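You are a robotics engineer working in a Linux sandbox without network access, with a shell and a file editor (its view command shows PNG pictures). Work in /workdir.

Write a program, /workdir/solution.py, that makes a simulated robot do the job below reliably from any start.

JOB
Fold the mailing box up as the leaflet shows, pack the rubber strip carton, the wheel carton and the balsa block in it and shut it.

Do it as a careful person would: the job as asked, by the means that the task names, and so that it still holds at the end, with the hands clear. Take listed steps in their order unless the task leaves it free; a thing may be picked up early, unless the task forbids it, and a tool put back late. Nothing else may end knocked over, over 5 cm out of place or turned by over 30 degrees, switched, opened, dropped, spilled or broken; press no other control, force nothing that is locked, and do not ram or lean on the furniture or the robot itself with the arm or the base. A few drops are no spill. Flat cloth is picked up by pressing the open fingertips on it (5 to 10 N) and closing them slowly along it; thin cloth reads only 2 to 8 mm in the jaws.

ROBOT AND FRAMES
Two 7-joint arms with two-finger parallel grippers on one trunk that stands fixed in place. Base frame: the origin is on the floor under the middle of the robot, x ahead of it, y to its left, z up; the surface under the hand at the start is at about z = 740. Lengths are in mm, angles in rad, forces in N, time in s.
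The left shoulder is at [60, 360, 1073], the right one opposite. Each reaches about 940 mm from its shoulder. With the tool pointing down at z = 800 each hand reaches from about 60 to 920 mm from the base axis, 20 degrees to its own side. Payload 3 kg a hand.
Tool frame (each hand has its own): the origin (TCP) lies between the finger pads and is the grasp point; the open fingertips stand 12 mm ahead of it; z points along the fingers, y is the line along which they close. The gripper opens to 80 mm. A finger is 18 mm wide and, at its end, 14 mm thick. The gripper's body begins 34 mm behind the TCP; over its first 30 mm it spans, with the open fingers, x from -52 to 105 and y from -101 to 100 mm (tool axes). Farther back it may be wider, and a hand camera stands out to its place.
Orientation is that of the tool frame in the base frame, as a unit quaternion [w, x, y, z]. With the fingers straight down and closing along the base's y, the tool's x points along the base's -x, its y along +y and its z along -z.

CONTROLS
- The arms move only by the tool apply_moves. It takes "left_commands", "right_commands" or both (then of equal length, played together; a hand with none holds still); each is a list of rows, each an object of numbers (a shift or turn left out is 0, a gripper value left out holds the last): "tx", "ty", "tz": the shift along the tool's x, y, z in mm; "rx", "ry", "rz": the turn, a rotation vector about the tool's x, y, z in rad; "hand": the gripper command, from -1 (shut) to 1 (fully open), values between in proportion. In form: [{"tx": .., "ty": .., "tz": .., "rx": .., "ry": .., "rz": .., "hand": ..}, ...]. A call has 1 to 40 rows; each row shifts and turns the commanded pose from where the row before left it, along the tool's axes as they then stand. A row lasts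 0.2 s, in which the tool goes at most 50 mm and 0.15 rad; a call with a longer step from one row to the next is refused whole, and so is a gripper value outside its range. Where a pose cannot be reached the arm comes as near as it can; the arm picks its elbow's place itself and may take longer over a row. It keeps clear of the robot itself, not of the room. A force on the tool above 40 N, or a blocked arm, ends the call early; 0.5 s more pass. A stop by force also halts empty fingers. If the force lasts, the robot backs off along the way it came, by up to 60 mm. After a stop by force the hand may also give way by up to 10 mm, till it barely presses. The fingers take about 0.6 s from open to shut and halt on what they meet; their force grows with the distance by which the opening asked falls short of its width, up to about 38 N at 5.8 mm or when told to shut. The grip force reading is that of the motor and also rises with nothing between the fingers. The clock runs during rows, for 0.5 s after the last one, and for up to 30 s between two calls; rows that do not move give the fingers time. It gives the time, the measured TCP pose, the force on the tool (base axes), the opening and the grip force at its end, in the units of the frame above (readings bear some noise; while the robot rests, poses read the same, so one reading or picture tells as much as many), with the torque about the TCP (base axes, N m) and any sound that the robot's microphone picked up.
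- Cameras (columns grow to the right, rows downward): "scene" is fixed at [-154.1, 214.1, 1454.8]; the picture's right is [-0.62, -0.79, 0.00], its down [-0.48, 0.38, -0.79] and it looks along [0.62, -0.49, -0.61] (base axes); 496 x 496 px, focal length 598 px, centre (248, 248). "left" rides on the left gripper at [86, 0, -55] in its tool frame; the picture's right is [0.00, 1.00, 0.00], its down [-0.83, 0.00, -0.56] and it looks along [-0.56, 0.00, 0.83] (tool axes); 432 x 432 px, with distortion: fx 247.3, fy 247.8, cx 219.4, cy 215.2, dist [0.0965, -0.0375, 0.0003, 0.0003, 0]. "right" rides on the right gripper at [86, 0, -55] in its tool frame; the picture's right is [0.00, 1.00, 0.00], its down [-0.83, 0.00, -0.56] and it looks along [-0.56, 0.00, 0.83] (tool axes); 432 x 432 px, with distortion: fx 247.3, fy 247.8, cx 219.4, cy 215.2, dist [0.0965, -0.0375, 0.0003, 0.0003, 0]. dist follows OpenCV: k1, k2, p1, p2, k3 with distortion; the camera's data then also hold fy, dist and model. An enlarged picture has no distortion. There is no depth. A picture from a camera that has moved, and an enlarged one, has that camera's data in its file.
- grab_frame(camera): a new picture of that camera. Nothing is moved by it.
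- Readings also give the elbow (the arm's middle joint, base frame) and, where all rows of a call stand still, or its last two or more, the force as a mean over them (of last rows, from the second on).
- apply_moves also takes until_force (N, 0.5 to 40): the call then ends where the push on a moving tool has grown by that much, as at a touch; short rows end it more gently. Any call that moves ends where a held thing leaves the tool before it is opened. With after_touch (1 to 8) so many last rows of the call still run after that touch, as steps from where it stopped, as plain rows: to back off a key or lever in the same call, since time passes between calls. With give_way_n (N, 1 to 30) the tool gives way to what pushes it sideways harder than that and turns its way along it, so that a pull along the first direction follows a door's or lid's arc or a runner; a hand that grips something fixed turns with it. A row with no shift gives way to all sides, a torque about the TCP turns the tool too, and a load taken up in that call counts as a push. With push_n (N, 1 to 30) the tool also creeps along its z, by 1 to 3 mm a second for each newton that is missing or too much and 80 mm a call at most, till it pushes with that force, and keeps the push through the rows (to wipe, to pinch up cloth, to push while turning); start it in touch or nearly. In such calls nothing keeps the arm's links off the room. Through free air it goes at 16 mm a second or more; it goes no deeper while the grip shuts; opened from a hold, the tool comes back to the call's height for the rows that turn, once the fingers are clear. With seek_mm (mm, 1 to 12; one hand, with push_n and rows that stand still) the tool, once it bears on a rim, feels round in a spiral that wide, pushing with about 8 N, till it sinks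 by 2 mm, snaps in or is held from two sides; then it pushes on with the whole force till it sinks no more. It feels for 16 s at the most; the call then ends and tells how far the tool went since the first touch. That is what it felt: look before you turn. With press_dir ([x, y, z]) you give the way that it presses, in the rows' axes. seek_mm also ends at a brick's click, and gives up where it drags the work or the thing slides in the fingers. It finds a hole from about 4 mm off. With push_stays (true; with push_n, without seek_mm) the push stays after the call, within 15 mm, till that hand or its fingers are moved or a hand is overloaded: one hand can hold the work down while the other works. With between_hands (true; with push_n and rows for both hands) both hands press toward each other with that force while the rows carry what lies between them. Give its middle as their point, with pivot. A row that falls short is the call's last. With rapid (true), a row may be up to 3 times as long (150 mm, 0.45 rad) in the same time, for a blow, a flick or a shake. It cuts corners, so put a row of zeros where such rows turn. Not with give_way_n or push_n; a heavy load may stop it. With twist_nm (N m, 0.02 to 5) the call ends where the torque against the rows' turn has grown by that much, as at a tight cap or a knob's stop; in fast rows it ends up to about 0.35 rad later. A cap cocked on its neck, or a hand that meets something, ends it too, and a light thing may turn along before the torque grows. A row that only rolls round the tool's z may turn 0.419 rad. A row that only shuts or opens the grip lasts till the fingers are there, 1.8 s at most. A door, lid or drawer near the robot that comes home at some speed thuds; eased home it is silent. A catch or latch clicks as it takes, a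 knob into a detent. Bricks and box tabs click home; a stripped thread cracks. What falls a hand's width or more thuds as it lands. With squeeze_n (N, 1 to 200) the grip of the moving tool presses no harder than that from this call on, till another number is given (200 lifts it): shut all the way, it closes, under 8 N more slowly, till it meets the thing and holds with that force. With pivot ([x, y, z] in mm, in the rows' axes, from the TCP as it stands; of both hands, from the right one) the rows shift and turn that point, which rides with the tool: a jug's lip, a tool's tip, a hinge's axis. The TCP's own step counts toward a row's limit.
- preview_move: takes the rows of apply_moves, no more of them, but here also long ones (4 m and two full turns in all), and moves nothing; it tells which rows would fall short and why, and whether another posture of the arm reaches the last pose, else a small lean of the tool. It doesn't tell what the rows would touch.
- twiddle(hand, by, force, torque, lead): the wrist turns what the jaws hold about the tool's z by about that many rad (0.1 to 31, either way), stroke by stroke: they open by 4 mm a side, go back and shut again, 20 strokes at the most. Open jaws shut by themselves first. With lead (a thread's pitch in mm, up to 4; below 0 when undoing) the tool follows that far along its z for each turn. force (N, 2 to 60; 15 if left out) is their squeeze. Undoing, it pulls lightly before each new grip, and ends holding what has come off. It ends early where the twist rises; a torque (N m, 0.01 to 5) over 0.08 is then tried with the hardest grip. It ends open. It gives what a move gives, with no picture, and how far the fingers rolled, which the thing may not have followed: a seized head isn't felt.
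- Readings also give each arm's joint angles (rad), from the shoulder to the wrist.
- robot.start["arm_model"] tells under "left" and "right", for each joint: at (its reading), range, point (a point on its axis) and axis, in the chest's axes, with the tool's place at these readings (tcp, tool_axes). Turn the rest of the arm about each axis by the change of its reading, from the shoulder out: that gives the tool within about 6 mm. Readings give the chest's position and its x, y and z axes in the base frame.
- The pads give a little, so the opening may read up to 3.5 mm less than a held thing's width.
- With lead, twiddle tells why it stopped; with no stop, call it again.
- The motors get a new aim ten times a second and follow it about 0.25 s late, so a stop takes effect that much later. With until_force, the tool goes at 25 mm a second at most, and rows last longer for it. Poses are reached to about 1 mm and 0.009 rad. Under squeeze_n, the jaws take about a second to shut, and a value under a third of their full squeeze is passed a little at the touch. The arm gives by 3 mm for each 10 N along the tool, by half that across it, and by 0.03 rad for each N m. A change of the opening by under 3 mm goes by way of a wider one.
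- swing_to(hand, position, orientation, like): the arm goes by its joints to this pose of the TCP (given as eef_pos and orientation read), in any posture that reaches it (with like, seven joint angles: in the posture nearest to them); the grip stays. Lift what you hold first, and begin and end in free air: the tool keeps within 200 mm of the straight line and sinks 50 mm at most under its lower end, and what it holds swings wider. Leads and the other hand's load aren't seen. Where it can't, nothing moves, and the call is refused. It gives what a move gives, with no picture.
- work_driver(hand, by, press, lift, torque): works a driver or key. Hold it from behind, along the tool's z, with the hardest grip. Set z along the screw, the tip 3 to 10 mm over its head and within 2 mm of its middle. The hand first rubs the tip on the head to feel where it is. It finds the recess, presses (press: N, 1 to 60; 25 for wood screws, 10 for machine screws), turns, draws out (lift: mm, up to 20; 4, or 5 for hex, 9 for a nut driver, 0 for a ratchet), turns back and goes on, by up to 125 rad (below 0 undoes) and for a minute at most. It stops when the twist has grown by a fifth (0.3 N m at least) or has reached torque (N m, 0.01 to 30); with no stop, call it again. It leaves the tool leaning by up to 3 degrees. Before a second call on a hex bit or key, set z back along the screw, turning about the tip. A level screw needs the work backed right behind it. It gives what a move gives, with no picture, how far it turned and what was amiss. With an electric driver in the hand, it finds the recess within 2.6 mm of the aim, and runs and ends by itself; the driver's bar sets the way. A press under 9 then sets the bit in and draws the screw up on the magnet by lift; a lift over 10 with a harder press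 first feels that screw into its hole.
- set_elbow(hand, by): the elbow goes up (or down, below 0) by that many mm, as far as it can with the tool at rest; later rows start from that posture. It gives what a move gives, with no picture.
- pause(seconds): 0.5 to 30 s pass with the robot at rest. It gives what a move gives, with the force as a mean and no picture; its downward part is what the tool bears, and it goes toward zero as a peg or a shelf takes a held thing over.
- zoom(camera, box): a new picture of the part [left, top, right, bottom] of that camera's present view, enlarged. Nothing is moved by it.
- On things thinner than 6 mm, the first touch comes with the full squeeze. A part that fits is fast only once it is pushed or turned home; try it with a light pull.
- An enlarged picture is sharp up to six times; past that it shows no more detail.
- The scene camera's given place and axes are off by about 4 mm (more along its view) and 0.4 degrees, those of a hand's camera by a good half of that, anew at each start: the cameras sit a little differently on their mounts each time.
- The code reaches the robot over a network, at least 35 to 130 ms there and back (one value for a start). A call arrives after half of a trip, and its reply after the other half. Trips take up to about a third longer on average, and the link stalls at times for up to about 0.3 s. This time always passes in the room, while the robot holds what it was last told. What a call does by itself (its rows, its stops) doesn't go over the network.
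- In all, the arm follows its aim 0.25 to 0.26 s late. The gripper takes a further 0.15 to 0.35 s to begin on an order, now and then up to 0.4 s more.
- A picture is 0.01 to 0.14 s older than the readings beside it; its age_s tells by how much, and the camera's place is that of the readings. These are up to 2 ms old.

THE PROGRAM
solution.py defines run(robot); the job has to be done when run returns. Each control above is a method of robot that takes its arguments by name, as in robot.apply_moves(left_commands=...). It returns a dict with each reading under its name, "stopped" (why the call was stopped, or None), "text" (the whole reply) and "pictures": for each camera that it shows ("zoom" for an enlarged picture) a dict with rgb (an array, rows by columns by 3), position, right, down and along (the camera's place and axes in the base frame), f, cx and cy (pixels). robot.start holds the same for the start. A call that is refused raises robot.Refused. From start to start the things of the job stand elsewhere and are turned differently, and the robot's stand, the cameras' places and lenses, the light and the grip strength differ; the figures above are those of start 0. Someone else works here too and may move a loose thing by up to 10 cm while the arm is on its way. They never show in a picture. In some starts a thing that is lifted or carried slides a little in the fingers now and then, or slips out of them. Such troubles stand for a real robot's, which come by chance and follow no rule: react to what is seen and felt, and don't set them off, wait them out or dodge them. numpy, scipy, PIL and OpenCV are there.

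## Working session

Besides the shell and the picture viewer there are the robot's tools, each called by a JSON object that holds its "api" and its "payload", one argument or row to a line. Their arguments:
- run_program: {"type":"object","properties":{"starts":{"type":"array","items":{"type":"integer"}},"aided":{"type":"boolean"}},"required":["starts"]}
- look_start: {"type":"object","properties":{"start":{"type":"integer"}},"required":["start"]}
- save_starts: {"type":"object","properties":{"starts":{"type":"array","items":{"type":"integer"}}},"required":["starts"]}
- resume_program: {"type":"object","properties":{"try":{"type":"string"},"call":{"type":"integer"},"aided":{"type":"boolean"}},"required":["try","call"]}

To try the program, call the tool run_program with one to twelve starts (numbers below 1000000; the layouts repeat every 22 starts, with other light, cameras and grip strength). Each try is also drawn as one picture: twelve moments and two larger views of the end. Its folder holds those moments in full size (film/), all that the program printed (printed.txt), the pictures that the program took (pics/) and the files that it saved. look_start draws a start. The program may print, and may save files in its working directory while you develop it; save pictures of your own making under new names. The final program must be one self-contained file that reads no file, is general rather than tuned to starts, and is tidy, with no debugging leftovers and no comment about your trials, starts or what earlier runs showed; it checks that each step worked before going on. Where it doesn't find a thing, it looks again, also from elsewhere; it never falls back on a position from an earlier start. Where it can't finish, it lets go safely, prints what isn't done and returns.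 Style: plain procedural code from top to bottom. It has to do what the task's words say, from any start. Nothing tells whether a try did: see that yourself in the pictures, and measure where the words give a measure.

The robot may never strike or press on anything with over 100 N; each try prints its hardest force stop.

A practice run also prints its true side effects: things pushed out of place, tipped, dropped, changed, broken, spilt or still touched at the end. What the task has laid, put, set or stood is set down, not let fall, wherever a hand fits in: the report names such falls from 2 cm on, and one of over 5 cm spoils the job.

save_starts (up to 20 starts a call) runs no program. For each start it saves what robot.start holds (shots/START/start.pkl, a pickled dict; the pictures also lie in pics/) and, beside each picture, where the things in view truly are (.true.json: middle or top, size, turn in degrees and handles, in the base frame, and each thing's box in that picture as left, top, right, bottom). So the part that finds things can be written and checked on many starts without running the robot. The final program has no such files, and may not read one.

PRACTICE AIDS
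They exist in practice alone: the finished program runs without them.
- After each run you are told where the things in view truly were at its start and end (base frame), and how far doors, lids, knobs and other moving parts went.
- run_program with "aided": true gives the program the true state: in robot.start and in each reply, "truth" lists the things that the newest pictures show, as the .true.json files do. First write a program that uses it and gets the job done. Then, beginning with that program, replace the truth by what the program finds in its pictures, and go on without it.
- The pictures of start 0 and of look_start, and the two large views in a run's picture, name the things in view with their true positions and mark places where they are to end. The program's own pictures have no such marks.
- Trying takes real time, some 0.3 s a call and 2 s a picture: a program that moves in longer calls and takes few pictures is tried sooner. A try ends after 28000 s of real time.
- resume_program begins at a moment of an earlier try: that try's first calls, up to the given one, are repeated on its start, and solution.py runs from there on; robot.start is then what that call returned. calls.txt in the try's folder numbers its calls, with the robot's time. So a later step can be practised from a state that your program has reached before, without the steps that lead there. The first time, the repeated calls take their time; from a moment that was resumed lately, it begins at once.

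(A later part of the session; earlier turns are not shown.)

```bash
cd /workdir/src; cat h_things.py i_look.py j_carry.py
```

```text
# ---------------------------------------------------------------- finding the things and the free table

def shares_of(pictures, points, tests):
    """For each colour test, its mean over the pictures that show a grid point. Nearer pictures count more."""
    sums, total = np.zeros((len(tests), *points.shape[:2])), np.zeros(points.shape[:2])
    for picture in pictures:
        colours, shown = from_above(picture, points)
        weight = shown * (500 / np.linalg.norm(points - picture["position"], axis=-1)) ** 4
        sums += [weight * test(colours) for test in tests]
        total += weight
    return (sums / np.maximum(total, 1e-9)).astype(np.float32)


def own_colour(name, colours, cell):
    """How much each colour is like a carton's printed band, or like balsa."""
    warmth, greenness, brightness = np.moveaxis(colours, -1, 0)
    tint = greenness - 0.15 * warmth            # zero for the table, for white card and for any blend of them
    if name == "balsa block":                   # paler than the wood around it, which may lie in a hand's shadow
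        pale, wood = brightness - greenness - warmth / 2, is_wood(colours).astype(np.float32)
        pale -= cv2.GaussianBlur(pale * wood, (0, 0), 40 / cell) / (cv2.GaussianBlur(wood, (0, 0), 40 / cell) + 0.05)
        return np.clip(pale / 0.16, 0, 1) * (warmth > -0.29) * (greenness > -0.035) * (tint < 0.08)
    return np.clip(tint / (0.1 if name == "rubber strip carton" else -0.1) - 0.2, 0, 1) * (warmth > -0.55)


def match_thing(name, size, printed, pictures, middle, reach, cell):
    """How well and at which place (x, y, yaw) a thing's upper face, printed or plain, shows best."""
    length, width, height = size
    corner = middle[:2] - reach
    points = grid_points(corner, [int(2 * reach / cell)] * 2, cell, height)
    own, card, wood = shares_of(pictures, points, [lambda colours: own_colour(name, colours, cell), is_card, is_wood])
    in_box = inside(PANELS["bottom"][3], to_box(points) / 1.05)
    card = np.maximum(card, in_box * (1 - own) * (1 - wood))        # the bottom lies in the walls' shade
    if name != "balsa block":                   # a wide patch of the colour belongs to something else
        own *= 1 - grown(grown(own > 0.5, -32 * CELL / cell), 44 * CELL / cell)
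    else:                                       # any wood in the box is the block; its dark sides count with the table
        own = np.where(in_box, wood, own)
        wood = cv2.morphologyEx(wood, cv2.MORPH_CLOSE, np.ones([2 * int(11 / cell) + 1] * 2))
    ground = np.maximum(wood, card * map_at(grown(draw_box(S["box"]), 20), points))
    offsets = np.dstack(np.meshgrid(*[cell * np.arange(-int(56 / cell), int(56 / cell) + 1)] * 2, indexing="ij"))
    best = 0, None
    for yaw in np.arange(0, 360 if printed else 180, 2 * cell):
        x, y = np.moveaxis(offsets @ turn(UP, yaw)[:2, :2], -1, 0)
        past_end, past_side = abs(x) - length / 2, abs(y) - width / 2
        face = np.clip(0.5 - np.maximum(past_end, past_side) / cell, 0, 1)
        ends = (past_end > 1) & (past_end < 10) & (past_side < 0)
        sides = (past_side > 1) & (past_side < 10) & (past_end < 0)
        if not printed:
            around, parts = np.maximum(ground - own, 0), [(own, face), (own, face)]
        else:
            band, margin = (face * np.clip(0.5 + (sign * y - width / 4) / cell, 0, 1) for sign in (1, -1))
            around, parts = np.maximum(ground, 0.6 * own), [(own, band), (card, margin), (np.maximum(card, own), face)]
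            parts.append((np.minimum(0.6 + own, 1.15), (abs(y) < 7) & (abs(x) < length / 3)))       # the lettering
        strips = ends & (x > 0), ends & (x < 0), sides & (y > 0), sides & (y < 0)
        parts += [(np.sqrt(around), strip) for strip in strips]
        match = np.prod([correlate(image, part / part.sum()) for image, part in parts], 0)
        if match.max() > best[0]:
            best = match.max(), vec(*corner + cell * vec(*np.unravel_index(match.argmax(), match.shape)), yaw)
    return best


def search_thing(name, pictures, middle, reach, cell):
    """The place of a thing, or None if nothing looks like it. One that has fallen may show any of its faces."""
    length, width, height = size = THINGS[name][0]
    faces = [(size, name != "balsa block"), (size, False),
             ((length, height, width), False), ((width, height, length), False)]
    found = [(*match_thing(name, *face, pictures, middle, reach, cell), face[0]) for face in faces[:S["faces"][name]]]
    score, place, S["sizes"][name] = max(found, key=lambda match: match[0])
    return place if score >= 0.13 else None


def draw_thing(name, place):
    drawn = np.zeros(MAP_SHAPE, np.uint8)
    corners = vec((1, 1, 0), (1, -1, 0), (-1, -1, 0), (-1, 1, 0)) * THINGS[name][0] / 2
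    return cv2.fillPoly(drawn, [to_cells(to_base(corners, place))], 1)


def distance_from(mask):
    return CELL * cv2.distanceTransform(1 - mask.astype(np.uint8), cv2.DIST_L2, 5)


def map_table(pictures):
    """Maps where the table is bare, where other things lie on it and where the tall leaflets stand."""
    points = grid_points(MAP_CORNER, MAP_SHAPE, CELL, 0)
    wood, card, floor, seen = shares_of(pictures, points, [is_wood, is_card, is_floor, lambda colours: 1])
    ours = grown(draw_box(S["box"]), 8)
    for name, place in S["things"].items():
        ours |= grown(draw_thing(name, place), 16)
    tabletop = np.where(ours, 0, wood * (1 - floor) - floor)
    best = -np.inf, None
    for azimuth in range(-60, 61):                  # the front edge is the line that best parts table from floor
        ahead = np.clip(points @ heading(azimuth) / CELL, 0, 200).astype(int)
        step = np.correlate(np.bincount(ahead.ravel(), tabletop.ravel()), [-1] * 5 + [1] * 5)[25:120]
        if step.max() > best[0]:
            best = step.max(), ahead >= step.argmax() + 30
    behind_edge = grown(best[1], -8) > 0
    bare = grown(grown((wood > 0.25) | (ours > 0), 8), -8) > 0
    tall = grown(grown(grown((card > 0.5) & (ours == 0), 12), -56), 52) & ~bare
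    tall |= grown(tall, 200) & (seen < 0.5)
    strewn = grown(grown(~bare & behind_edge, -8), 8)
    S["table"] = distance_from(1 - grown(grown(bare & best[1] & (grown(floor * (1 - ours) > 0.6, -4) == 0), -24), 24))
    S["clutter"] = [(42, distance_from(strewn)), (110, distance_from(grown(strewn, -64))), (275, distance_from(tall))]


# ---------------------------------------------------------------- looking

BASE = (0, 0, 0)            # the place whose frame has the base's axes


def view_option(point, camera, height, place=None, **more):
    """The pose in which a hand's camera looks down from a height above a point."""
    rotation = tool(camera, 21, camera + 180)
    tips = vec(*point, height) - rotation @ vec(86, 0, -55 - TIP)
    return dict(more, rotation=rotation, point=point, poses=[tips_at(tips, rotation, place)])


def look_from(point, height, place=None, cameras=(90, -90, 0, 180), **more):
    """A picture from above a point, or from as near to it as an arm comes."""
    for aside in (0, 70, 140, 220, 300):
        chosen = choose([view_option(point + aside * heading(azimuth)[:2], camera, height, place, **more)
                         for camera in cameras for azimuth in (range(0, 360, 60) if aside else [0])])
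        if chosen:
            break
    go(chosen)
    return take_picture(chosen[0]["hand"])


def look_over_table(ahead):
    """Two pictures from high up that together show the table."""
    go(choose([view_option((ahead, 230), 90, 560, BASE, hand="left")],
              [view_option((ahead, -270), -90, 560, BASE, hand="right")]))
    return [take_picture(hand) for hand in SIDE]


def find_thing(name, pictures):
    """Finds a thing in the pictures, or else in new ones from other places, which join them."""
    for point in ((450, -450), (700, -250), (700, 50), (450, -100), (450, 300), None):
        place = search_thing(name, pictures, vec(640, -120), 600, CELL)
        if place is not None:
            S["things"][name] = place
            return
        if point is None:
            raise RuntimeError(f"the {name} is not to be seen")
        pictures.append(look_from(point, 440, BASE))


def survey():
    """Finds the flat blank and the things, calibrates the hand cameras on the blank and maps the table."""
    for hand in SIDE:
        lift(hand, 340)
    pictures = look_over_table(560 - 50 * (S["failures"] % 3))
    S["box"] = search_box(pictures)
    views = (90, [90], "left"), (210, [0, 180], "left"), (-70, [-90], "right"), (-230, [0, 180], "right")
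    for y, cameras, hand in views:
        pictures.append(look_from(vec(0, y), 440, cameras=cameras, hand=hand))
    S["box"] = search_box(pictures[2:])
    if not fit_box(pictures[2:], calibrate=True):
        S["box"] = None
        raise RuntimeError("the box is not to be seen")
    for name in THINGS:
        find_thing(name, pictures)
    pictures.append(look_from(np.mean(list(S["things"].values()), 0)[:2], 500, BASE))
    for name in THINGS:
        find_thing(name, pictures)
    map_table(pictures)


def shows_all_of(picture, place):
    return in_view(picture, to_base([50 * heading(azimuth) + 27 * UP for azimuth in range(0, 360, 45)], place)).all()


def find_box():
    """Finds the box again from above, and the things that lie around it. Gives the picture."""
    pictures = [look_from(vec(0, 0 if S["angles"]["lid"] else 120 if S["packed"] else 45), 420)]
    before = S["box"]
    if fit_box(pictures) < 0.72:                # it may have been pushed
        pictures.append(look_from(vec(0, 0 if S["packed"] else 150), 500))
        best = 0, before
        nearby = [vec(*to_base((x, y, 0))[:2], before[2]) for x in (-30, 0, 30) for y in range(-60, 61, 30)]
        for guess in [search_box(pictures)] + nearby:
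            S["box"] = guess
            share = fit_box(pictures) if np.linalg.norm((guess - before) * [1, 1, 3]) < 220 else 0
            best = (share, S["box"]) if share > best[0] else best
        S["box"] = best[1]
        if not best[0]:
            raise RuntimeError("the box is not to be seen")
    for name, place in S["things"].items():
        seen = search_thing(name, pictures, place, 170, CELL) if shows_all_of(pictures[0], place) else None
        if seen is not None and shows_all_of(pictures[0], seen):
            S["things"][name] = seen
    return pictures[0]


def glance(options):
    """Checks the box's place from where the hands hover. In a repeated step it has just been found from above."""
    pictures = [take_picture(option["hand"]) for option in options if "rotation" in option]
    if not fit_box(pictures, slack=1.0) and not S["failures"]:
        raise RuntimeError("the box is not where it was")


# ---------------------------------------------------------------- holding and shifting the box

def press_options(points, cameras=(90, -90), width=20, lean=0, toward=0, cost=0):
    """Ways to hold the box down with the fingertips."""
    options = []
    for x, y in points:
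        for camera in cameras:
            rotation = tool(camera, lean, toward)
            point = vec(x, y, CARD + half_width(rotation, UP))
            if map_at(S["table"], to_base(point)) > 20:
                touch = tips_at(point, rotation)
                options.append(dict(poses=[raised(touch, HOVER - point[2]), touch], point=point, rotation=rotation,
                                    width=width, cost=cost))
    return options


def press(hand, touch, width, force):
    """Sets the fingertips, a width apart, on a surface and bears down on it."""
    move(hand, [raised(touch, 55), raised(touch, 14), raised(touch, 4)], grip=width)
    move(hand, [(2 * S["aim"][hand][0] - pose_of(hand)[0] - 6 * UP, touch[1])], step=1.3)
    bear_down(hand, force)


def pinch_option(sx, y, rotation, **more):
    point = vec(96.5 * sx, y, 23)
    grasp = tips_at(point, rotation)
    return dict(more, poses=[raised(grasp, HOVER - 23), grasp], point=point, rotation=rotation, sx=sx)


def pinch(option):
    """Takes a side wall between the fingers. The wall comes upright, and the box shifts to suit."""
    hand, grasp = option["hand"], tips_at(option["point"], option["rotation"])
    move(hand, [raised(grasp, 50)], grip=30 if S["packed"] else 44)
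    move(hand, [grasp], step=25)
    set_grip(hand, 0)
    if not 1.2 < width_of(hand) < 6:
        raise RuntimeError("the side wall is not between the fingers")


def taken_cells(names):
    """The map cells under the named things and under all that is no part of the job, but for what the box overlaps."""
    clutter = (S["clutter"][0][1] == 0) & (grown(draw_box(S["box"]), 24 if S["failures"] else 0) == 0)
    return np.any([draw_thing(name, S["things"][name]) for name in names] + [clutter], 0)


def best_places(places, costs, now):
    """The cheapest places that differ well from each other and from the present one; more of them after a mishap."""
    best, count, spacing = [now], 16 + 16 * S["failures"], 40 - 3 * S["failures"]
    for place in places[np.argsort(costs)]:
        if len(best) < count and np.linalg.norm((place - best) * [1, 1, 2], axis=1).min() > spacing:
            best.append(place)
    return best[1:]


def spread(points, places):
    """Where points of the box's frame lie on the table, for each of many places of the box."""
    (x, y), c, s = points.T[:2], cos(places[:, 2:]), sin(places[:, 2:])
    return places[:, None, :2] + np.dstack([c * x - s * y, s * x + c * y])


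def places_for_box():
    """Places to which the box can slide without touching anything, the handiest for the arms first."""
    rim = np.vstack(cv2.findContours(draw_box(S["box"]), cv2.RETR_LIST, cv2.CHAIN_APPROX_NONE)[0])[::3, 0, ::-1]
    rim = to_box(np.c_[MAP_CORNER + CELL * rim, np.zeros(len(rim))])
    free = distance_from(taken_cells(S["things"]))

    axes = np.arange(360, 680, 15.0), np.arange(-330, 300, 15.0), np.arange(-30, 91, 10.0)
    places = np.stack(np.meshgrid(*axes), -1).reshape(-1, 3)
    borne = vec((-90, -80), (90, -80), (-90, 80), (90, 80), (0, 200 if S["packed"] else -120))
    places = places[map_at(S["table"], spread(borne, places)).min(1) > 12]
    least = np.minimum(map_at(free, spread(rim, S["box"][None])) - 3, 12)
    for share in np.linspace(1, 0.1, 10):
        places = places[(map_at(free, spread(rim, S["box"] + share * (places - S["box"]))) >= least).all(1)]
    middle = spread(vec((0, 110 if S["packed"] else -30)), places)[:, 0]
    cost = (((middle - [500, 0]) / [70, 150]) ** 2).sum(1) + (places[:, 2] / 30) ** 2       # square between the arms
    cost += (((places - S["box"]) / [300, 300, 90]) ** 2).sum(1)                            # a short way off
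    cost += (np.maximum(40 - map_at(free, spread(rim, places)).min(1), 0) / 18) ** 2        # with room around it
    cost += (np.maximum(300 - map_at(S["clutter"][-1][1], places), 0) / 30) ** 2            # away from the leaflet
    cost += (np.maximum(210 - spread(rim, places)[..., 0].min(1), 0) / 20) ** 2             # and from the trunk
    return best_places(places, cost, S["box"])


def sliding(option, place, shares):
    """The poses of a hand that holds a side wall, at shares of the box's way to a place."""
    return [tips_at(option["point"], option["rotation"], S["box"] + share * (place - S["box"])) for share in shares]


def carry_options(place):
    options = []
    for sx in (sx for sx in SIDES if S["angles"][SIDES[sx]] > 60):
        for camera in (90, -90):
            option = pinch_option(sx, 28, tool(camera), spare=list(PANELS))
            option["poses"] += sliding(option, place, (0.5, 1))
            options.append(option)
    return options


def carry(chosen, place):
    """Slides the box to a place by a side wall."""
    go(chosen)
    glance(chosen)
    work = chosen[0]
    pinch(work)
    move(work["hand"], sliding(work, place, np.linspace(0.1, 1, 10)), step=20)
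    S["box"] = place.copy()
    set_grip(work["hand"], 30)
    lift(work["hand"])
    find_box()


def get_ready(options_for, *arguments):
    """Brings the hands over a step's start. Where no postures reach, the box is first shifted to where some do."""
    chosen, here = choose(*options_for(*arguments)), S["box"]
    for place in places_for_box() if chosen is None else []:
        way = choose(carry_options(place))
        S["box"] = place
        suits = way and choose(*options_for(*arguments))
        S["box"] = here
        if suits:
            carry(way, place)
            chosen = choose(*options_for(*arguments))
            break
    go(chosen)
    return chosen
```

```bash
cd /workdir/src; cat k_fold.py m_lid.py n_run.py
```

```text
# ---------------------------------------------------------------- folding the sides, ears, wings and flap

def length_of(name):
    """From a panel's crease to its far edge."""
    _, crease, outward, outline = PANELS[name]
    return ((np.array(outline) - crease) @ heading(outward)[:2]).max()


def edge_pose(name, work, out, height):
    """Shut fingertips at a height, their face at a distance outward of a panel's crease."""
    _, crease, outward, _ = PANELS[name]
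    way, along = heading(outward), abs(heading(outward + 90))
    point = vec(*crease, height) + work["at"] * along + (out + half_width(work["rotation"], way)) * way
    return tips_at(point, work["rotation"])


def pushing_pose(name, work, angle):
    """Where the fingers stand when they have pushed a panel round to an angle."""
    if name in EARS.values():                   # an ear is drawn upward on its way, so that it clears the bottom
        sx, sy = next(key for key in EARS if EARS[key] == name)
        side = min(S["angles"][SIDES[sx]], 84) - np.interp(angle, [0, 60, 110, 150], [0, 8, 8, 0])
        rotation, shift = panel_frames({**S["angles"], name: angle, SIDES[sx]: side})[name]
        fingers = work["rotation"]
        away = -panel_frames({**S["angles"], name: max(angle, 20)})[name][0][:, 2] * [1, 1, 0]
        corner = sum(half * fingers[:, k] * np.clip(3 * fingers[:, k] @ away, -1, 1) for k, half in ((0, 9), (1, 13.3)))
        return tips_at(rotation @ vec(120 * sx, 113 * sy - 2, 0) + shift + corner * [1, 1, 0], fingers)
    length, c, s = length_of(name), cos(angle), sin(angle)
    if angle > 90:
        return edge_pose(name, work, (length - 11) * c - 0.5 * s, 1.5 + (length - 11) * s + 0.5 * c)
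    return edge_pose(name, work, length * c + 1.5 * s - np.interp(angle, [40, 60, 90], [6, 3, 2]),
                     max(length * s - np.interp(angle, [40, 60, 90], [7, 10, 11]), 2))


def fold_options(name):
    """The ways to push a panel round with one hand while the other holds the box down."""
    (x, y), outward = PANELS[name][1:3]
    if name in EARS.values():
        works = [dict(rotation=tool(camera)) for camera in (90, -90, 0, 180)]
        works += [dict(rotation=tool(toward + 180, 20, toward), cost=30)
                  for toward in (outward, PANELS[PANELS[name][0]][2])]
        holds = (press_options([(0, -0.8 * y)]) + press_options([(0, 148 if y < 0 else -105)], cost=5)
                 + press_options([(0, 245)], cost=20))
    elif name in SIDES.values():
        works = [dict(at=at, rotation=tool(camera), cost=15 * (camera % 180 == 0))
                 for at in (-62, 62) for camera in (90, -90, outward + 180)]
        holds = (press_options([(-x / 8, -52), (-x / 8, 52)], width=44)
                 + press_options([(-0.6 * x, -58), (-0.6 * x, 58)], cost=25))
    elif name in WINGS.values():
        works = [dict(at=181, rotation=tool(-90)), dict(at=243, rotation=tool(90))]
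        holds = press_options([(-x / 4, 245)], [90], lean=25, toward=90)
        for at, camera, cost in ((255, 90, 10), (168, -90, 10), (152, -90, 30)):
            holds += press_options([(-0.53 * x, at)], [camera], cost=cost)
    else:
        works = [dict(at=at, rotation=tool(camera)) for at in (-58, 58) for camera in (90, 90 - 90 * np.sign(at))]
        holds = []
        for at in (-49, 49):
            holds += press_options([(at, 185)], [90 - 90 * np.sign(at)]) + press_options([(at, 163)], [-90], cost=25)
    for work in works:
        if name in EARS.values():
            first = pushing_pose(name, work, -40)
        else:
            first = edge_pose(name, work, length_of(name) + 13, 1)
        hover = raised(first, TABLE + HOVER + TIP - first[0][2])
        pushes = [pushing_pose(name, work, angle) for angle in (50, 90, 125, 160)]
        work.update(poses=[hover, first, *pushes], spare=[name])
    return works, holds


def feel_edge(name, work, length):
    """Slides the fingertips in just above the table till they bear on a panel's edge.

    Gives the edge's distance from the crease and the fingertips' height, or None if no edge lies there.
    """
    hand, way = work["hand"], heading(PANELS[name][2])
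    above = max(tips_of(hand)[2], 4)
    move(hand, [edge_pose(name, work, length + 13, height) for height in (above, min(above, 14), 4)], grip=0)
    move(hand, [edge_pose(name, work, length + 9, 2.5)], step=3)
    height = 0.8 - 0.7 * (tips_of(hand)[2] - 2.5)
    for out in np.arange(length + 3, length - 18, -4):
        move(hand, [edge_pose(name, work, out, height)], step=2.5)
        if force_on(hand) @ way > 3.5 + max(force_on(hand)[2] - 1, 0):
            found = out + (pose_of(hand)[0] - S["aim"][hand][0]) @ frame()[1] @ way
            return np.clip(found, length - 9, length + 3), height
        height += 0.6 * (0.8 - tips_of(hand)[2])
    return None


def raise_edge(name, work):
    """Lifts a panel by its edge, if it lies flat, so that it stays up far enough for the fingers to get behind it."""
    hand, way = work["hand"], heading(PANELS[name][2])
    for bite in (6.5, 8, 8):
        felt = feel_edge(name, work, length_of(name))
        if felt is None:
            return
        length, height = felt
        arc = [edge_pose(name, work, (length - bite) * cos(angle), (length - bite + 3) * sin(angle) + height)
               for angle in (0, 3, 7, 13, 20, 27, 34, 42)]
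        move(hand, arc[:6], step=5)
        if force_on(hand) @ way > 2.5:
            move(hand, arc[6:] + [edge_pose(name, work, length + 4, length / 2)], step=9)
            felt = feel_edge(name, work, length_of(name))
            if felt is not None:                # the push has shifted the box a little
                S["box"] = S["box"] + [*(frame()[1] @ way * min(felt[0] + 1 - length_of(name), 0))[:2], 0]
            return
        move(hand, [edge_pose(name, work, length + 13, length / 2)], step=12)
    raise RuntimeError(f"the {name} slips off the fingers")


def stand_up(name, over, least):
    """Folds a panel well past upright, so that it springs back to no less than the least angle."""
    chosen = work, hold = get_ready(fold_options, name)
    hand, begin = work["hand"], -40 if name in EARS.values() else 14
    glance(chosen)
    press(hold["hand"], tips_at(hold["point"], hold["rotation"]), hold["width"], 19)
    if name in EARS.values():
        move(hand, [raised(pushing_pose(name, work, begin), 50), pushing_pose(name, work, begin)], grip=0)
    else:
        raise_edge(name, work)
    if S["angles"][name] > 45:                  # it was folded before, but not far enough
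        over = min(over + 4 * S["failures"], 154 if name in SIDES.values() else 176)
    move(hand, [pushing_pose(name, work, angle) for angle in np.r_[begin:50:7, 50:over - 6:13]], step=12)
    move(hand, [pushing_pose(name, work, over)], step=3)
    call("pause", seconds=10)
    move(hand, [pushing_pose(name, work, angle) for angle in np.linspace(over, 0.66 * over - 35, 5)[1:]], step=20)
    S["angles"][name] = 45.0
    lift_both(hand)
    S["angles"][name] = standing_angle(find_box(), name)
    if S["angles"][name] < least:
        raise RuntimeError(f"the {name} does not stay up")


# ---------------------------------------------------------------- rolling the front wall

def roll_point(front, top, inner, along):
    """A point along the inner wall, outward of the front crease and up, with the three creases at these angles."""
    angles = np.cumsum([front, top, inner])
    return vec(45, 6.7, along) @ np.c_[cos(angles), sin(angles)] + [0, 1.5]


def jaw_pose(work, out, height, width=0, lean=0, tilt=0):
    """Jaws that close across the front wall, the inner finger's far face at a distance outward of the front crease.

    The hand leans across the wall, and tilts along it, away from its camera.
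    """
    rotation = turn(heading(0), lean) @ work["rotation"] @ turn((0, 1, 0), tilt)
    return tips_at(vec(work["at"], -79 - out, height) - (width / 2 + 13.3) * turn(heading(0), lean)[:, 1], rotation)


def side_pose(work, out, height):
    """Shut fingertips outward of the side that the other hand does not hold."""
    return tips_at(vec(-work["pair"] * (107 + out), -50, height), work["rotation"])


def roll_options():
    """The ways to roll the front wall with one hand while the other holds the box by a side."""
    works = [dict(at=at, pair=sx, rotation=tool(camera), cost=abs(at) / 2)
             for at in (-25, -5, 5, 25) for sx in SIDES for camera in (0, 180)]
    for work in works:
        work["spare"] = ["front wall", "wall top", "inner wall", SIDES[-work["pair"]]]
        work["poses"] = [jaw_pose(work, 109, HOVER), side_pose(work, 26, 85), side_pose(work, 26, 35),
                         jaw_pose(work, 109, 1), jaw_pose(work, 0, 85, 44), jaw_pose(work, -40, 6, 28),
                         jaw_pose(work, -22, 9, 10, tilt=15)]
    return works, [pinch_option(sx, 50, tool(90, 15, 90), pair=sx, spare=[SIDES[sx]]) for sx in SIDES]


def raise_front_wall(work):
    """Lifts the front wall by its edge and lets it settle, then gets behind it and opens the jaws under its edge."""
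    hand = work["hand"]
    shapes = (0, 0, 0), (2, 1, 1), (5, 2, 1), (9, 3, 2), (16, 5, 4), (28, 9, 7), (42, 13, 10), (54, 16, 12)
    bites = vec((4.5, 0), (4.5, 0), (4.5, 0), (4, 0.5), (3.5, 2), (3, 4), (2.5, 5.5), (2.5, 6.5))
    for harder in (0, 1, 2, 2.5):
        felt = feel_edge("front wall", work, 95.5)
        length, height = felt or (95.5, 2.0)
        edge = np.array([roll_point(*shape, max(length, 92) - 51.7) for shape in shapes])
        if felt:
            move(hand, [jaw_pose(work, *point) for point in edge - bites + [-harder, height - 1.8]], step=9, rest=3)
            slipped = force_on(hand)[1] > -1.0
            back = edge[6] - [0, 7], edge[5] - [0, 7], (length + 3, edge[4, 1]), (length + 3, 16)
            move(hand, [jaw_pose(work, *point) for point in back], step=20)
            if slipped:
                continue
        move(hand, [jaw_pose(work, *point) for point in edge[4:] - [2, 11]], step=14)
        move(hand, [S["aim"][hand]], grip=44, rest=6)
        if np.linalg.norm(force_on(hand)) > 2.2:
            return
    raise RuntimeError("the front wall slips off the fingers")


def lock_inner_wall(work):
    """Folds the inner wall down between the jaws and presses its tabs home with the palm. Tells if they clicked."""
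    hand, clicks = work["hand"], S["clicks"]
    move(hand, [jaw_pose(work, out, up, 44) for out, up in ((-39, 27), (-40, 18), (-40, 6))], step=6)
    for _ in range(3):
        for height in (6, 8, 10, 12):           # a slight pull upward eases the tabs along the bottom
            move(hand, [jaw_pose(work, -16.3, height)], step=2, grip=0, rest=4, squeeze_n=200)
            if width_of(hand) < 9.8:
                break
        move(hand, [jaw_pose(work, -16.3, 7, tilt=15)], step=2, squeeze_n=12)
        for height in np.arange(5, -7, -2):
            if force_on(hand)[2] < 22 and S["clicks"] < clicks + 2:
                move(hand, [jaw_pose(work, -16.3, height, tilt=15)], step=1.5)
        if S["clicks"] > clicks:
            break
    set_grip(hand, 26, squeeze_n=200)
    return S["clicks"] > clicks


def roll_front_wall():
    """Brings the front wall up, rolls its top and the inner wall over the ears and presses the tabs home."""
    if S["angles"]["inner wall"] > 90:
        return
    chosen = work, hold = get_ready(roll_options)
    hand = work["hand"]
    glance(chosen)
    pinch(hold)
    bear_down(hold["hand"], 20)
    if not gets_through(hand, work["poses"][1:]):
        raise RuntimeError("the arms would be in each other's way")
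    move(hand, [side_pose(work, 26, 85), side_pose(work, 26, 35)], grip=0)
    move(hand, [side_pose(work, 0, 35)], step=6, rest=5)        # a side that sags would lift its ear into the roll
    move(hand, [side_pose(work, 16, 40), side_pose(work, 16, 85), jaw_pose(work, 109, 85)])
    if S["angles"]["inner wall"]:               # it was rolled before and has sprung half open
        move(hand, [jaw_pose(work, -8, 24, 70)], grip=70)
        way = (50, 26), (40, 32), (28, 37), (14, 41), (1.5, 43)
        move(hand, [jaw_pose(work, face - 83.3, up, 70) for face, up in way], step=6)
        move(hand, [jaw_pose(work, -56, 43, 44)], step=3, grip=44)
    else:
        raise_front_wall(work)
        S["angles"].update({"front wall": 52.0, "wall top": 55.0, "inner wall": 34.0})
        shapes = (77, 20, 10, 34), (81, 35, 13, 33), (83, 52, 16, 32), (85, 66, 22, 32), (86, 76, 30, 32)
        leans = 4, 4, 0, 0, -4
        move(hand, [jaw_pose(work, *roll_point(*shape), 44, lean) for shape, lean in zip(shapes, leans)], step=8)
        move(hand, [jaw_pose(work, -36, 38, 44)], step=6)
    if not lock_inner_wall(work):
        raise RuntimeError("the tabs did not click home")
    S["angles"].update({"front wall": 89.0, "wall top": 87.0, "inner wall": 94.0})
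    S["angles"].update(dict.fromkeys([*SIDES.values(), EARS[-1, -1], EARS[1, -1]], 89.0))
    set_grip(hold["hand"], 30)
    lift_both(hand)


# ---------------------------------------------------------------- the lid

def on_lid(back, slope, along):
    """A point (y, z) of the lid's outer face, with the back wall at an angle and the lid at a slope to the table."""
    return vec(79, 1.5) + 45 * heading(back)[:2] + along * heading(slope)[:2] + 1.5 * heading(slope - 90)[:2]


def on_flap(slope, flap):
    """The point of the flap's outer face at which it is pushed, with the back wall against its ears."""
    crease = vec(82, 46.5) + 148 * heading(slope)[:2]
    return crease + 29 * heading(slope + flap)[:2] + 1.5 * heading(slope + flap - 90)[:2]


def finger_pose(option, y, z, lean):
    """An open hand that leans away from the box, with the near corners of its fingertips at a point (y, z)."""
    away = option["away"]
    rotation = turn(heading(180), away * lean) @ option["rotation"]
    return tips_at(vec(option["at"], y + away * 9 * cos(lean), z - 9 * sin(lean)), rotation)


def round_crease(work, ways):
    """Finger poses round the lid's crease, each given by its distance from it, its angle and the hand's lean."""
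    return [finger_pose(work, 124 + far * cos(angle), 1.5 + far * sin(angle), lean) for far, angle, lean in ways]


def lid_options():
    """One hand works the lid with one finger, the rest of it beside the box; the other hand is at the front wall."""
    works = [dict(at=125 * sx, away=1, pair=sx, rotation=tool(camera)) for sx in SIDES for camera in (90, -90)]
    holds = [dict(at=25 * sx, away=-1, pair=sx, rotation=tool(-90)) for sx in SIDES]
    work_ways = ((305, HOVER, 0), (305, 21, 0), (230, 110, 0), (155, 150, 0), (300, 55, 25), (215, 90, 25),
                 (124, 122, 25), (126, 9, 25), (20, 53, 25))
    hold_ways = (-110, HOVER, 40), (-80.5, 39, 40), (-116, 105, 15), (-57, 88, 15), (-63, 55, 15)
    for options, ways in ((works, work_ways), (holds, hold_ways)):
        for option in options:
            option.update(poses=[finger_pose(option, *way) for way in ways], spare=list(PANELS))
    return works, holds


def raise_lid(work):
    """Lifts the lid by its flap, gets behind it, swings it upright and then raises the back wall by their crease."""
    hand = work["hand"]
    move(hand, [finger_pose(work, 305, 21, 0)], grip=80)
    move(hand, round_crease(work, [(166, 7.3, 0), (153, 9.5, 0)]), step=6, rest=2)
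    S["angles"]["lid"] = max(S["angles"]["lid"], 25.0)
    move(hand, round_crease(work, [(152, angle, 0) for angle in (15, 25, 35, 45, 55, 65, 78)]), step=12, rest=3)
    move(hand, round_crease(work, [(156, 60, 0), (170, 40, 0), (200, 25, 15), (190, 16, 25)]), step=25)
    upright = (125, 18, 25), (125, 30, 25), (125, 45, 25), (124, 60, 25), (123, 75, 25), (122, 89, 25)
    move(hand, round_crease(work, upright), step=12, rest=3)
    move(hand, [finger_pose(work, y, z, 25) for y, z in ((123, 70), (126, 30), (130, 9.5))], step=15)
    bite = 0                                    # the finger lifts the crease by friction, so it has to bear on it
    for y in np.arange(126, 112, -2.5):
        move(hand, [finger_pose(work, y, 9.5, 25)], step=3, rest=3)
        if force_on(hand)[1] > 4:
            bite = 126 - y
            break
    S["angles"].update({"back wall": 50.0, "lid": 45.0})
    arc = (8, 86, 1), (20, 86, 1), (35, 88, 0.9), (50, 98, 0.7), (65, 113, 0.5), (82, 130, 0.4)
    points = [on_lid(back, slope, 8) - [share * bite, 0] for back, slope, share in arc]
    move(hand, [finger_pose(work, *point, 25) for point in points], step=5, rest=3)
    move(hand, [finger_pose(work, y, z, 25) for y, z in ((100, 50), (120, 42), (122, 70))], step=12)


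def shut_lid():
    """Brings the lid over, tucks its flap in behind the inner wall and presses it home."""
    chosen = work, hold = get_ready(lid_options)
    hand, other = work["hand"], hold["hand"]
    glance(chosen)
    move(other, [finger_pose(hold, -92, 39, 40)], grip=80)
    move(other, [finger_pose(hold, -80.5, 39, 40)], step=4)
    raise_lid(work)
    shapes = (47, 93, 35), (65, 112, 38), (80, 127, 46), (86, 139, 54), (86, 152, 62)
    move(hand, [finger_pose(work, *on_lid(*shape), 25) for shape in shapes], step=5, rest=4)
    if np.linalg.norm(force_on(hand)) > 14:
        raise RuntimeError("the lid does not come over")
    to_flap = (-110, 42, 40), (-116, 105, 15), (*on_flap(152, 35), 15)
    move(other, [finger_pose(hold, *way) for way in to_flap], step=20)
    shapes = (152, 50), (152, 65), (151, 80), (150, 95), (150, 106)
    move(other, [finger_pose(hold, *on_flap(*shape), 15) for shape in shapes], step=4, rest=2)
    for slope in range(152, 167, 2):            # the lid goes down first, or the flap's finger would push the box away
        move(hand, [finger_pose(work, *on_lid(86, slope + 3, 62), 25)], step=3)
        move(other, [finger_pose(hold, *on_flap(slope, 106), 15)], step=3)
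    move(hand, [finger_pose(work, *on_lid(86, 172, 62), 25)], step=3, rest=2)
    move(other, [finger_pose(hold, -82, 60, 15), finger_pose(hold, -110, 75, 25), hold["poses"][0]], step=15)
    bear_down(hand, 13)
    home = tips_of(hand)[2] < 53.5
    move(hand, [finger_pose(work, 35, 66, 25), finger_pose(work, 135, 75, 25)], step=20)    # the lid may spring back
    lift(hand, 200)
    picture = look_from(vec(0, 0), 420)
    fit_box([picture])
    colours, shown = from_above(picture, to_base(grid_points((-70, -55), (36, 28), CELL, 48 - TABLE)))
    if not home or not shown.any() or (colours[shown][:, 0] > -0.22).mean() > 0.05:     # the things still show
        raise RuntimeError("the lid does not stay shut")
    S["angles"].update({"back wall": 90.0, "lid": 90.0, "flap": 90.0})


# ---------------------------------------------------------------- the job

def job_steps():
    """The steps in the leaflet's order; the side that the arms reach where the blank lies comes first."""
    sides = sorted(SIDES.values(), key=lambda name: choose(*fold_options(name)) is None)
    return ([(f"fold up the {name}", stand_up, name, 146, 72) for name in sides]
            + [(f"fold in the {name}", stand_up, name, 156 + 6 * sy, 80 + 2 * sy) for (_, sy), name in EARS.items()]
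            + [("roll in the front wall", roll_front_wall)]
            + [(f"pack the {name}", pack, name) for name in THINGS]
            + [(f"crease the {name}", stand_up, name, 165, 90) for name in WINGS.values()]
            + [("crease the flap", stand_up, "flap", 100, 42), ("shut the lid", shut_lid)])


def attempt(title, step, *arguments):
    """Does a step, and after a mishap backs off, looks again and repeats it. Tells whether it got done."""
    S.update(tried=[], barred=[])
    for failures in range(10):
        S["failures"] = failures
        try:
            if failures:
                back_off()
                if step is not survey:
                    find_box()
            step(*arguments)
            return True
        except (RuntimeError, S["robot"].Refused) as mishap:
            print(f"{title}: {mishap}")
    return False


def withdraw():
    back_off()
    go(choose([{"poses": [PARK["left"]], "hand": "left"}]))


def run(robot):
    S.update(
        robot=robot,
        readings=dict(robot.start),
        clicks=0,                                       # how many have been heard
        mounts={hand: np.zeros(6) for hand in SIDE},    # each hand camera's shift and turn on its mount
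        box=None,                                       # its place
        angles=dict.fromkeys(PANELS, 0.0),              # how far each crease is folded
        things={},                                      # the places of those not yet packed
        faces=dict.fromkeys(THINGS, 1),                 # how many of its faces a thing may have uppermost
        sizes={},                                       # its length, width and height as it lies
        packed=[],
        bumps=[],                                       # where fingers have met something unseen
        clutter=[(275, np.zeros(MAP_SHAPE))],           # heights, with maps of the distance to all that is as high
    )
    S["aim"] = {hand: pose_of(hand) for hand in SIDE}   # the commanded poses
    steps = job_steps() if attempt("find the box and the things", survey) else [("the whole job", None)]
    while steps and steps[0][1] and attempt(*steps[0]):
        steps.pop(0)
    try:
        withdraw()
    except (RuntimeError, robot.Refused) as mishap:
        print(f"withdraw the hands: {mishap}")
    print("Not done: " + ", ".join(title for title, *_ in steps) if steps else "The box is packed and shut.")
```

```bash
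cd /workdir/src; cat l_pack.py x_dev.py
```

```text
# ---------------------------------------------------------------- packing

GRASP = 7.0                 # fingertip height at which a thing is taken
CARRY = 71.0                # how far it is lifted to pass over the walls, even if it slides in the fingers


def between(start, end, share):
    spin = Rotation.from_rotvec(share * rotation_vector(start[1].T @ end[1]))
    return start[0] + share * (end[0] - start[0]), start[1] @ spin.as_matrix()


def spot_of(name):
    """The place in the box at which a thing is to lie."""
    return vec(*to_base(THINGS[name][1])[:2], S["box"][2] + THINGS[name][1][2])


def room_around(name):
    """A map of the distance to all that stands in the way of a thing or of the fingers that take it."""
    taken = [taken_cells(set(S["things"]) - {name}), grown(taken_cells([]), 8)]
    taken += [draw_thing(other, spot_of(other)) for other in S["packed"]]
    walls = to_cells(to_base(np.c_[PANELS["bottom"][3], np.zeros(4)]))
    return distance_from(cv2.polylines(np.any(taken, 0).astype(np.uint8), [walls], True, 1))


def fingers_beside(name, point, rotation, opening):
    return to_base([point + way * (opening / 2 + 8) * rotation[:, 1] for way in (1, -1)], S["things"][name])


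def has_finger_room(fingers, free):
    """Whether fingers come down there without meeting anything that has been seen, or felt more than once."""
    felt = sum(np.linalg.norm(fingers - bump, axis=1).min() < 14 for bump in S["bumps"])
    return map_at(free, fingers).min() > 12 and felt <= len(fingers)


def way_down(pose):
    """Poses that lead down to a pose. A leaning hand hovers farther back, so that its fingers hide nothing."""
    return [(pose[0] + HOVER * (UP - pose[1][:, 2] * [1, 1, 0]), pose[1]), raised(pose, 28), pose]


def pack_options(name):
    """The ways to take a thing across its width and to set it down at its spot in the box."""
    options, width, free = [], THINGS[name][0][1], room_around(name)
    for camera, yaw in ((0, 0), (0, 180), (180, 0), (180, 180)):
        place, point, rotation = spot_of(name) + [0, 0, yaw], GRASP * UP, tool(camera)
        grasp, put = tips_at(point, rotation, S["things"][name]), tips_at(point + CARD * UP, rotation, place)
        way = [between(raised(grasp, CARRY), raised(put, CARRY - CARD), share) for share in (0, 0.33, 0.67, 1)]
        turned = np.degrees(np.linalg.norm(rotation_vector(grasp[1].T @ put[1])))
        openings = [opening for opening in (width + 10, width + 20)
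                    if has_finger_room(fingers_beside(name, point, rotation, opening), free)]
        if turned < 160 and openings:
            options.append(dict(poses=[raised(grasp, HOVER), grasp, *way, put], point=point, rotation=rotation,
                                across=width, opening=openings[-1], place=place, cost=turned / 10,
                                spare=[name, "bottom"]))
    return options, None


def shift_options(name, place):
    """The ways to shift a thing just above the table. The hand may lean, and may hold it askew or by its ends."""
    options, free = [], room_around(name)
    for camera in range(0, 360, 15):
        askew, across = abs((camera + 45) % 90 - 45), THINGS[name][0][1 - round(camera / 90) % 2]
        for lean in (0, 20, 35):
            span = across / cos(askew) + (18 + lean / 2.5) * np.tan(np.radians(askew))
            rotation, opening = tool(camera, lean, camera + 180), min(span + 20, 80)
            point = (GRASP + lean / 12) * UP + lean / 5 * heading(camera)
            if askew < 40 and span < 72 and has_finger_room(fingers_beside(name, point, rotation, opening), free):
                poses = [*way_down(tips_at(point, rotation, S["things"][name])), tips_at(point, rotation, place)]
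                options.append(dict(poses=poses, point=point, rotation=rotation, across=across, opening=opening,
                                    place=place, cost=(lean + span) / 3 + askew, spare=[name]))
    return options, None


def drag_options(name, place):
    """The ways to draw a thing a short way toward a place by its top, where no grasp reaches it."""
    here = S["things"][name]
    options, way = [], vec(*(place - here)[:2], 0)
    way *= min(45 / np.linalg.norm(way), 1.2)
    for toward in range(120, 241, 10):
        for lean, nearer in ((0, 0), (25, 0), (42, 0), (42, 12))[:1 if is_in_box(here) else 4]:
            rotation = tool(toward + 180, lean, toward)
            height = THINGS[name][0][2] + CARD * is_in_box(here) + half_width(rotation, UP)
            point = height * UP - way / 9 + nearer * heading(toward)
            touch = tips_at(point, rotation, (*here[:2], 0))
            options.append(dict(poses=[*way_down(touch), (touch[0] + way, rotation)], point=point, rotation=rotation,
                                way=way, cost=lean / 3 + nearer, spare=[name, "bottom"]))
    return options, None


def tip_options(name):
    """The ways to tip a thing that stands on a side or an end over by its upper edge, to where there is more room."""
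    place, free, (_, width, height) = S["things"][name], room_around(name), S["sizes"][name]
    beside = vec(*[(x, y, 0) for x in (-20, 20) for y in (20, 35, 50)])
    ahead = max((1, -1), key=lambda sign: map_at(free, to_base(sign * beside, place)).mean())
    options = []
    for rotation in (tool(camera) for camera in (0, 90, 180, 270)):
        edge = width / 2 - 11 + half_width(rotation, heading(90))
        arc = [tips_at(vec(0, ahead * (edge + on), height - down), rotation, place)
               for on, down in ((0, 0), (14, 0), (26, 3), (38, 9))]
        options.append(dict(poses=[raised(arc[0], HOVER - height), *arc], rotation=rotation, spare=[name, "bottom"]))
    return options, None


def places_for_thing(name):
    """Places to which a thing can slide without touching anything, the handiest first."""
    now = S["things"][name]
    places = now + np.stack(np.meshgrid(np.arange(-240, 241, 15), np.arange(-240, 241, 15), [0]), -1).reshape(-1, 3)
    free = distance_from(taken_cells(set(S["things"]) - {name}) | draw_box(S["box"]))
    rim = vec(*[(x, y, 0) for x in (-0.5, 0, 0.5) for y in (-0.5, 0, 0.5)]) * THINGS[name][0]
    rim = to_base(rim, (0, 0, now[2]))[:, :2]
    least = np.minimum(map_at(free, now[:2] + rim) - 3, 8)
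    for share in np.linspace(1, 0.1, 10):
        places = places[(map_at(free, (now + share * (places - now))[:, None, :2] + rim) >= least).all(1)]
    places = places[map_at(S["table"], places) > 48]
    reach = np.min([np.hypot(places[:, 0] - 60, places[:, 1] - 360 * side) for side in SIDE.values()], 0)
    cost = np.linalg.norm(places - now, axis=1) + 3 * np.maximum(reach - 720, 0)
    cost += 3 * np.maximum(80 - map_at(free, places), 0) + 2 * np.maximum(150 - map_at(S["clutter"][-1][1], places), 0)
    return best_places(places, cost, now)


def plan_for(name):
    """A way to pack a thing or, where an upright hand cannot take it, a way to shift it to where one can. Or None."""
    chosen, here = choose(*pack_options(name)), S["things"][name]
    if chosen is None and is_in_box(here):
        return choose(*drag_options(name, spot_of(name)))
    for place in places_for_thing(name) if chosen is None else []:
        S["things"][name] = place
        suits = choose(*pack_options(name))
        S["things"][name] = here
        chosen = suits and (choose(*shift_options(name, place)) or choose(*drag_options(name, place)))
        if chosen:
            break
    return chosen


def is_in_box(place):
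    return (abs(to_box(vec(*place[:2], 0))[:2]) < [80, 66]).all()


def sight_thing(name, hand):
    """Finds a thing again from the hand that hovers over it. Tells whether it lies about where it was taken to be."""
    before = S["things"][name]
    place = search_thing(name, [take_picture(hand)], before, 160, 2)
    if place is None:
        find_thing(name, [look_from(before[:2], 440, BASE)])
        return False
    place[2] = before[2] + (place[2] - before[2] + 90) % 180 - 90
    about_there = np.linalg.norm(place - before) < 20
    if not about_there or S["failures"] % 3 < 2:        # a grasp that keeps failing goes by the view from above
        S["things"][name] = place
    return about_there


def take(name, work):
    """Closes the hovering hand on a thing. Gives the pose in which it holds it."""
    hand, grasp = work["hand"], tips_at(work["point"], work["rotation"], S["things"][name])
    move(hand, [raised(grasp, 28)], grip=work["opening"])
    if move(hand, [grasp], step=5, until_force=5):
        S["bumps"] += list(fingers_beside(name, work["point"], work["rotation"], work["opening"]))
        raise RuntimeError(f"the fingers met something beside the {name}")
    set_grip(hand, 0)
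    if not work["across"] - 5 < width_of(hand) < work["opening"] - 5:
        raise RuntimeError(f"the {name} is not between the fingers")
    return grasp


def bring(name, hand, poses):
    """Carries a held thing through poses. Should it slip out, it is looked for under the hand."""
    try:
        move(hand, poses, step=24)
    finally:
        S["things"][name] = vec(*pose_of(hand)[0][:2], S["things"][name][2])
    if width_of(hand) < 20:
        raise RuntimeError(f"the {name} has slipped out")


def set_down(hand, pose, opening):
    move(hand, [raised(pose, -5)], step=3, until_force=3)
    set_grip(hand, opening)
    lift(hand)


def drag(name, work):
    """Draws a thing along with the fingertips pressed lightly on its top. It lags a little behind them."""
    hand, place = work["hand"], S["things"][name]
    press(hand, tips_at(work["point"], work["rotation"], (*place[:2], 0)), 6, 7)
    S["things"][name] = place + 0.7 * work["way"]
    move(hand, [(S["aim"][hand][0] + work["way"], S["aim"][hand][1])], step=6)
    move(hand, way_down(S["aim"][hand])[1::-1])


def lay_flat(name):
    """Looks straight down on a thing that may have fallen, and tips it over if it stands on a side or an end."""
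    for _ in range(8):
        before = S["things"][name]
        pictures = [look_from(before[:2], 280, BASE)]
        S["things"][name] = search_thing(name, pictures, before, 160, 2)
        if S["things"][name] is None:
            S["things"][name] = before
            find_thing(name, pictures)
        if np.linalg.norm((S["things"][name] - before)[:2]) > 15:
            continue
        if S["sizes"][name] == THINGS[name][0]:
            return
        work = get_ready(tip_options, name)[0]
        hand, arc = work["hand"], work["poses"][1:]
        move(hand, [raised(work["poses"][0], -45)], grip=0)
        if not move(hand, [raised(arc[0], THINGS[name][0][2] + 7 - S["sizes"][name][2])], step=4, until_force=2):
            lift(hand)
            return
        bear_down(hand, 7)
        move(hand, [raised(pose, S["aim"][hand][0][2] - arc[0][0][2]) for pose in arc[1:]], step=4)
        lift(hand)
        find_box()
    raise RuntimeError(f"the {name} does not lie flat")


def put_in_box(name, work, grasp):
    """Lifts a held thing over the wall and sets it down at its spot; if that is not free, back where it lay."""
    hand, (over, put) = work["hand"], work["poses"][-2:]
    bring(name, hand, [raised(grasp, CARRY), over])
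    if move(hand, [raised(put, 14)], step=5, until_force=8):
        bring(name, hand, [over, raised(grasp, CARRY), raised(grasp, 14)])
        set_down(hand, grasp, work["opening"])
        raise RuntimeError(f"the {name} does not go into its place")
    set_down(hand, put, work["across"] + 6)
    picture = take_picture(hand)
    find_box()
    seen = search_thing(name, [picture], work["place"], 110, 2)
    if seen is None or not is_in_box(seen):
        raise RuntimeError(f"the {name} is not to be seen in the box")


def pack(name):
    """Packs a thing. One that an upright hand cannot take where it lies is first shifted to a handier place."""
    if S["failures"]:
        S["faces"][name] = 4
        lay_flat(name)
        S["faces"][name] = 2
    for _ in range(9):
        chosen = plan_for(name)
        if (chosen is None or "way" in chosen[0]) and np.linalg.norm((S["things"][name] - spot_of(name))[:2]) < 10:
            break
        if chosen:
            go(chosen)
        work = (chosen or get_ready(pack_options, name))[0]
        if not sight_thing(name, work["hand"]):
            continue
        if "way" in work:
            drag(name, work)
        elif is_in_box(work["place"]):
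            put_in_box(name, work, take(name, work))
            break
        else:
            bring(name, work["hand"], [raised(take(name, work), 6), raised(work["poses"][-1], 6)])
            set_down(work["hand"], work["poses"][-1], work["opening"])
    else:
        raise RuntimeError(f"the {name} does not stay where it is seen")
    del S["things"][name]
    S["packed"].append(name)


# ================================================================ development overlay
import pickle, base64, zlib, time, traceback
np.set_printoptions(precision=1, suppress=True, linewidth=200)
D = dict(n=0, T={}, pics=[], step=0, verbose=True, resume=None, stop=None)
SH = {'left side': 'LS', 'right side': 'RS', 'left front ear': 'LF', 'right front ear': 'RF', 'left back ear': 'LB', 'right back ear': 'RB',
      'front wall': 'FW', 'wall top': 'WT', 'inner wall': 'IW', 'back wall': 'BW', 'lid': 'LID', 'left lid wing': 'LW', 'right lid wing': 'RW', 'lid flap': 'FL'}
def log(*a):
    D.setdefault('log', []).append(f"[{D['n']} {S['readings']['t']:.0f}s] " + ' '.join(str(x) for x in a))
    open('log.txt', 'a').write(D['log'][-1] + '\n')
def angs():
    return ' '.join(f"{v}{D['T']['mailing box ' + k]['now']:.0f}" for k, v in SH.items() if 'mailing box ' + k in D['T'] and abs(D['T']['mailing box ' + k]['now']) > 1.5)
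def boxerr():
    t = D['T'].get('mailing box')
    if t is None or S['box'] is None: return ''
    return f"box off {to_box(t['centre'])[:2]} yaw {t['yaw'] - S['box'][2]:.1f} z {t['centre'][2] - 741:.0f} tilt {t['tilt']}"
def short(o): return o['hand'][0] + (str(round(np.degrees(np.arctan2(*o['rotation'][1::-1, 0])))) + (f"@{o['at']}" if 'at' in o else '') + (f"@{o['point'][0]:.0f},{o['point'][1]:.0f}" if 'point' in o else '') if 'rotation' in o else '-')
_call = call
def call(control, **a):
    try: r = _call(control, **a)
    except S['robot'].Refused as e:
        log('REFUSED', control, str(e)[:200]); raise
    D['n'] += 1
    for t in r.get('truth') or []: D['T'][t['name']] = t
    if 'out of reach' in r['text'] or 'fall short' in r['text']: log('SHORT', [l for l in r['text'].split('\n') if 'out of reach' in l or 'fall short' in l][0][:200])
    if r['stopped']: log('STOP', control, r['stopped'][:110])
    for line in r['text'].split('\n'):
        if 'heard' in line: log('SOUND', line[:100])
    if D['verbose'] and control in ('apply_moves', 'pause') and S['box'] is not None:
        h = next((k[:-9] for k in a if k.endswith('_commands')), D.get('h', 'left')); D['h'] = h
        log('   .', h[0], 'tips', tips_of(h), 'F', force_on(h), f'w {width_of(h):.1f}', '| other F', force_on(OTHER[h]), '|', angs(), '|', boxerr())
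    return r
_take = take_picture
def take_picture(hand):
    p = dict(call("grab_frame", camera=hand)["pictures"][hand]); j = {arm: joints_of(arm) for arm in SIDE}
    D['pics'].append(dict(p, hand=hand, joints=j, n=D['n'], T=dict(D['T']), box=None if S['box'] is None else S['box'].copy(), angles=dict(S['angles']), mounts=dict(S['mounts']), things=dict(S['things'])))
    return prepare(p, hand, j)
_go = go
def go(options):
    if options: log('go', *[short(o) for o in options])
    _go(options)
_fit = fit_box
def fit_box(pictures, **k):
    before = S['box'].copy(); ok = _fit(pictures, **k); (ok or k) and log('fit', round(ok, 2), S['fit'], 'moved', S['box'] - before, boxerr()); return ok
_sa = standing_angle
def standing_angle(picture, name):
    a = _sa(picture, name); log('angle', name, a, f"score {S['score']:.2f}", '|', angs()); return a
_st = search_thing
def search_thing(name, pictures, middle, reach, cell):
    p = _st(name, pictures, middle, reach, cell); t = D['T'].get(name)
    if p is not None or reach != 170: log('thing', name, p, f"score {S['score']:.2f}", S['faces'][name] > 1 and S['sizes'][name] or '', t and S['faces'][name] > 1 and f"z {t['centre'][2]}" or '', '' if t is None or p is None else f"err {p[:2] - t['centre'][:2]} {(p[2] - t['yaw'] + 90) % 180 - 90:.0f}"); return p
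_carry = carry
def carry(chosen, place):
    log('CARRY', S['box'], place); _carry(chosen, place)
_attempt = attempt
def attempt(title, step, *a):
    if D['stop'] is not None and D['step'] >= D['stop']: return False
    log('=====', D['step'], title); t0 = time.process_time()
    ok = _attempt(title, step, *a); D['step'] += 1
    log('done' if ok else 'FAILED', title, f'cpu {time.process_time() - t0:.0f}', angs(), boxerr())
    pickle.dump(dict(S={k: v for k, v in S.items() if k not in ('robot', 'readings')}, n=D['n'], step=D['step'], T=D['T'], done=D.setdefault('done', []) + [title]), open(f"state{D['step']:02d}.pkl", 'wb'))
    D['done'].append(title)
    if step is survey: pickle.dump(dict(pics=D['pics'], T=D['T']), open('survey.pkl', 'wb'))
    return ok
_print = print
def print(*a):
    log('PRINT', *a); _print(f"[{D['n']}]", str(a[0])[:130] if 'Traceback' not in str(a[0]) and 'line' not in str(a[0]) else a[0], *a[1:])
_run = run
def run(robot):
    for t in robot.start.get('truth') or []: D['T'][t['name']] = t
    try:
        if D['resume'] is None: _run(robot)
        else:
            st = pickle.loads(zlib.decompress(base64.b64decode(D['resume'])))
            S.update({'bumps': [], 'faces': dict.fromkeys(THINGS, 1), **st['S']}, tried=[], barred=[], robot=robot, readings=dict(robot.start)); D.update(n=st['n'], step=st['step'], T=st['T'], done=st['done'])
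            if 'experiment' in globals(): experiment()
            else:
                steps = [s for s in job_steps() if s[0] not in D['done']]
                while steps and attempt(*steps[0]): steps.pop(0)
                withdraw(); print('left:', [s[0] for s in steps])
    except Exception:
        print(traceback.format_exc()[-900:])
    pickle.dump(D['pics'], open('pics.pkl', 'wb'))
    _print('t', S['readings']['t'], angs())
```

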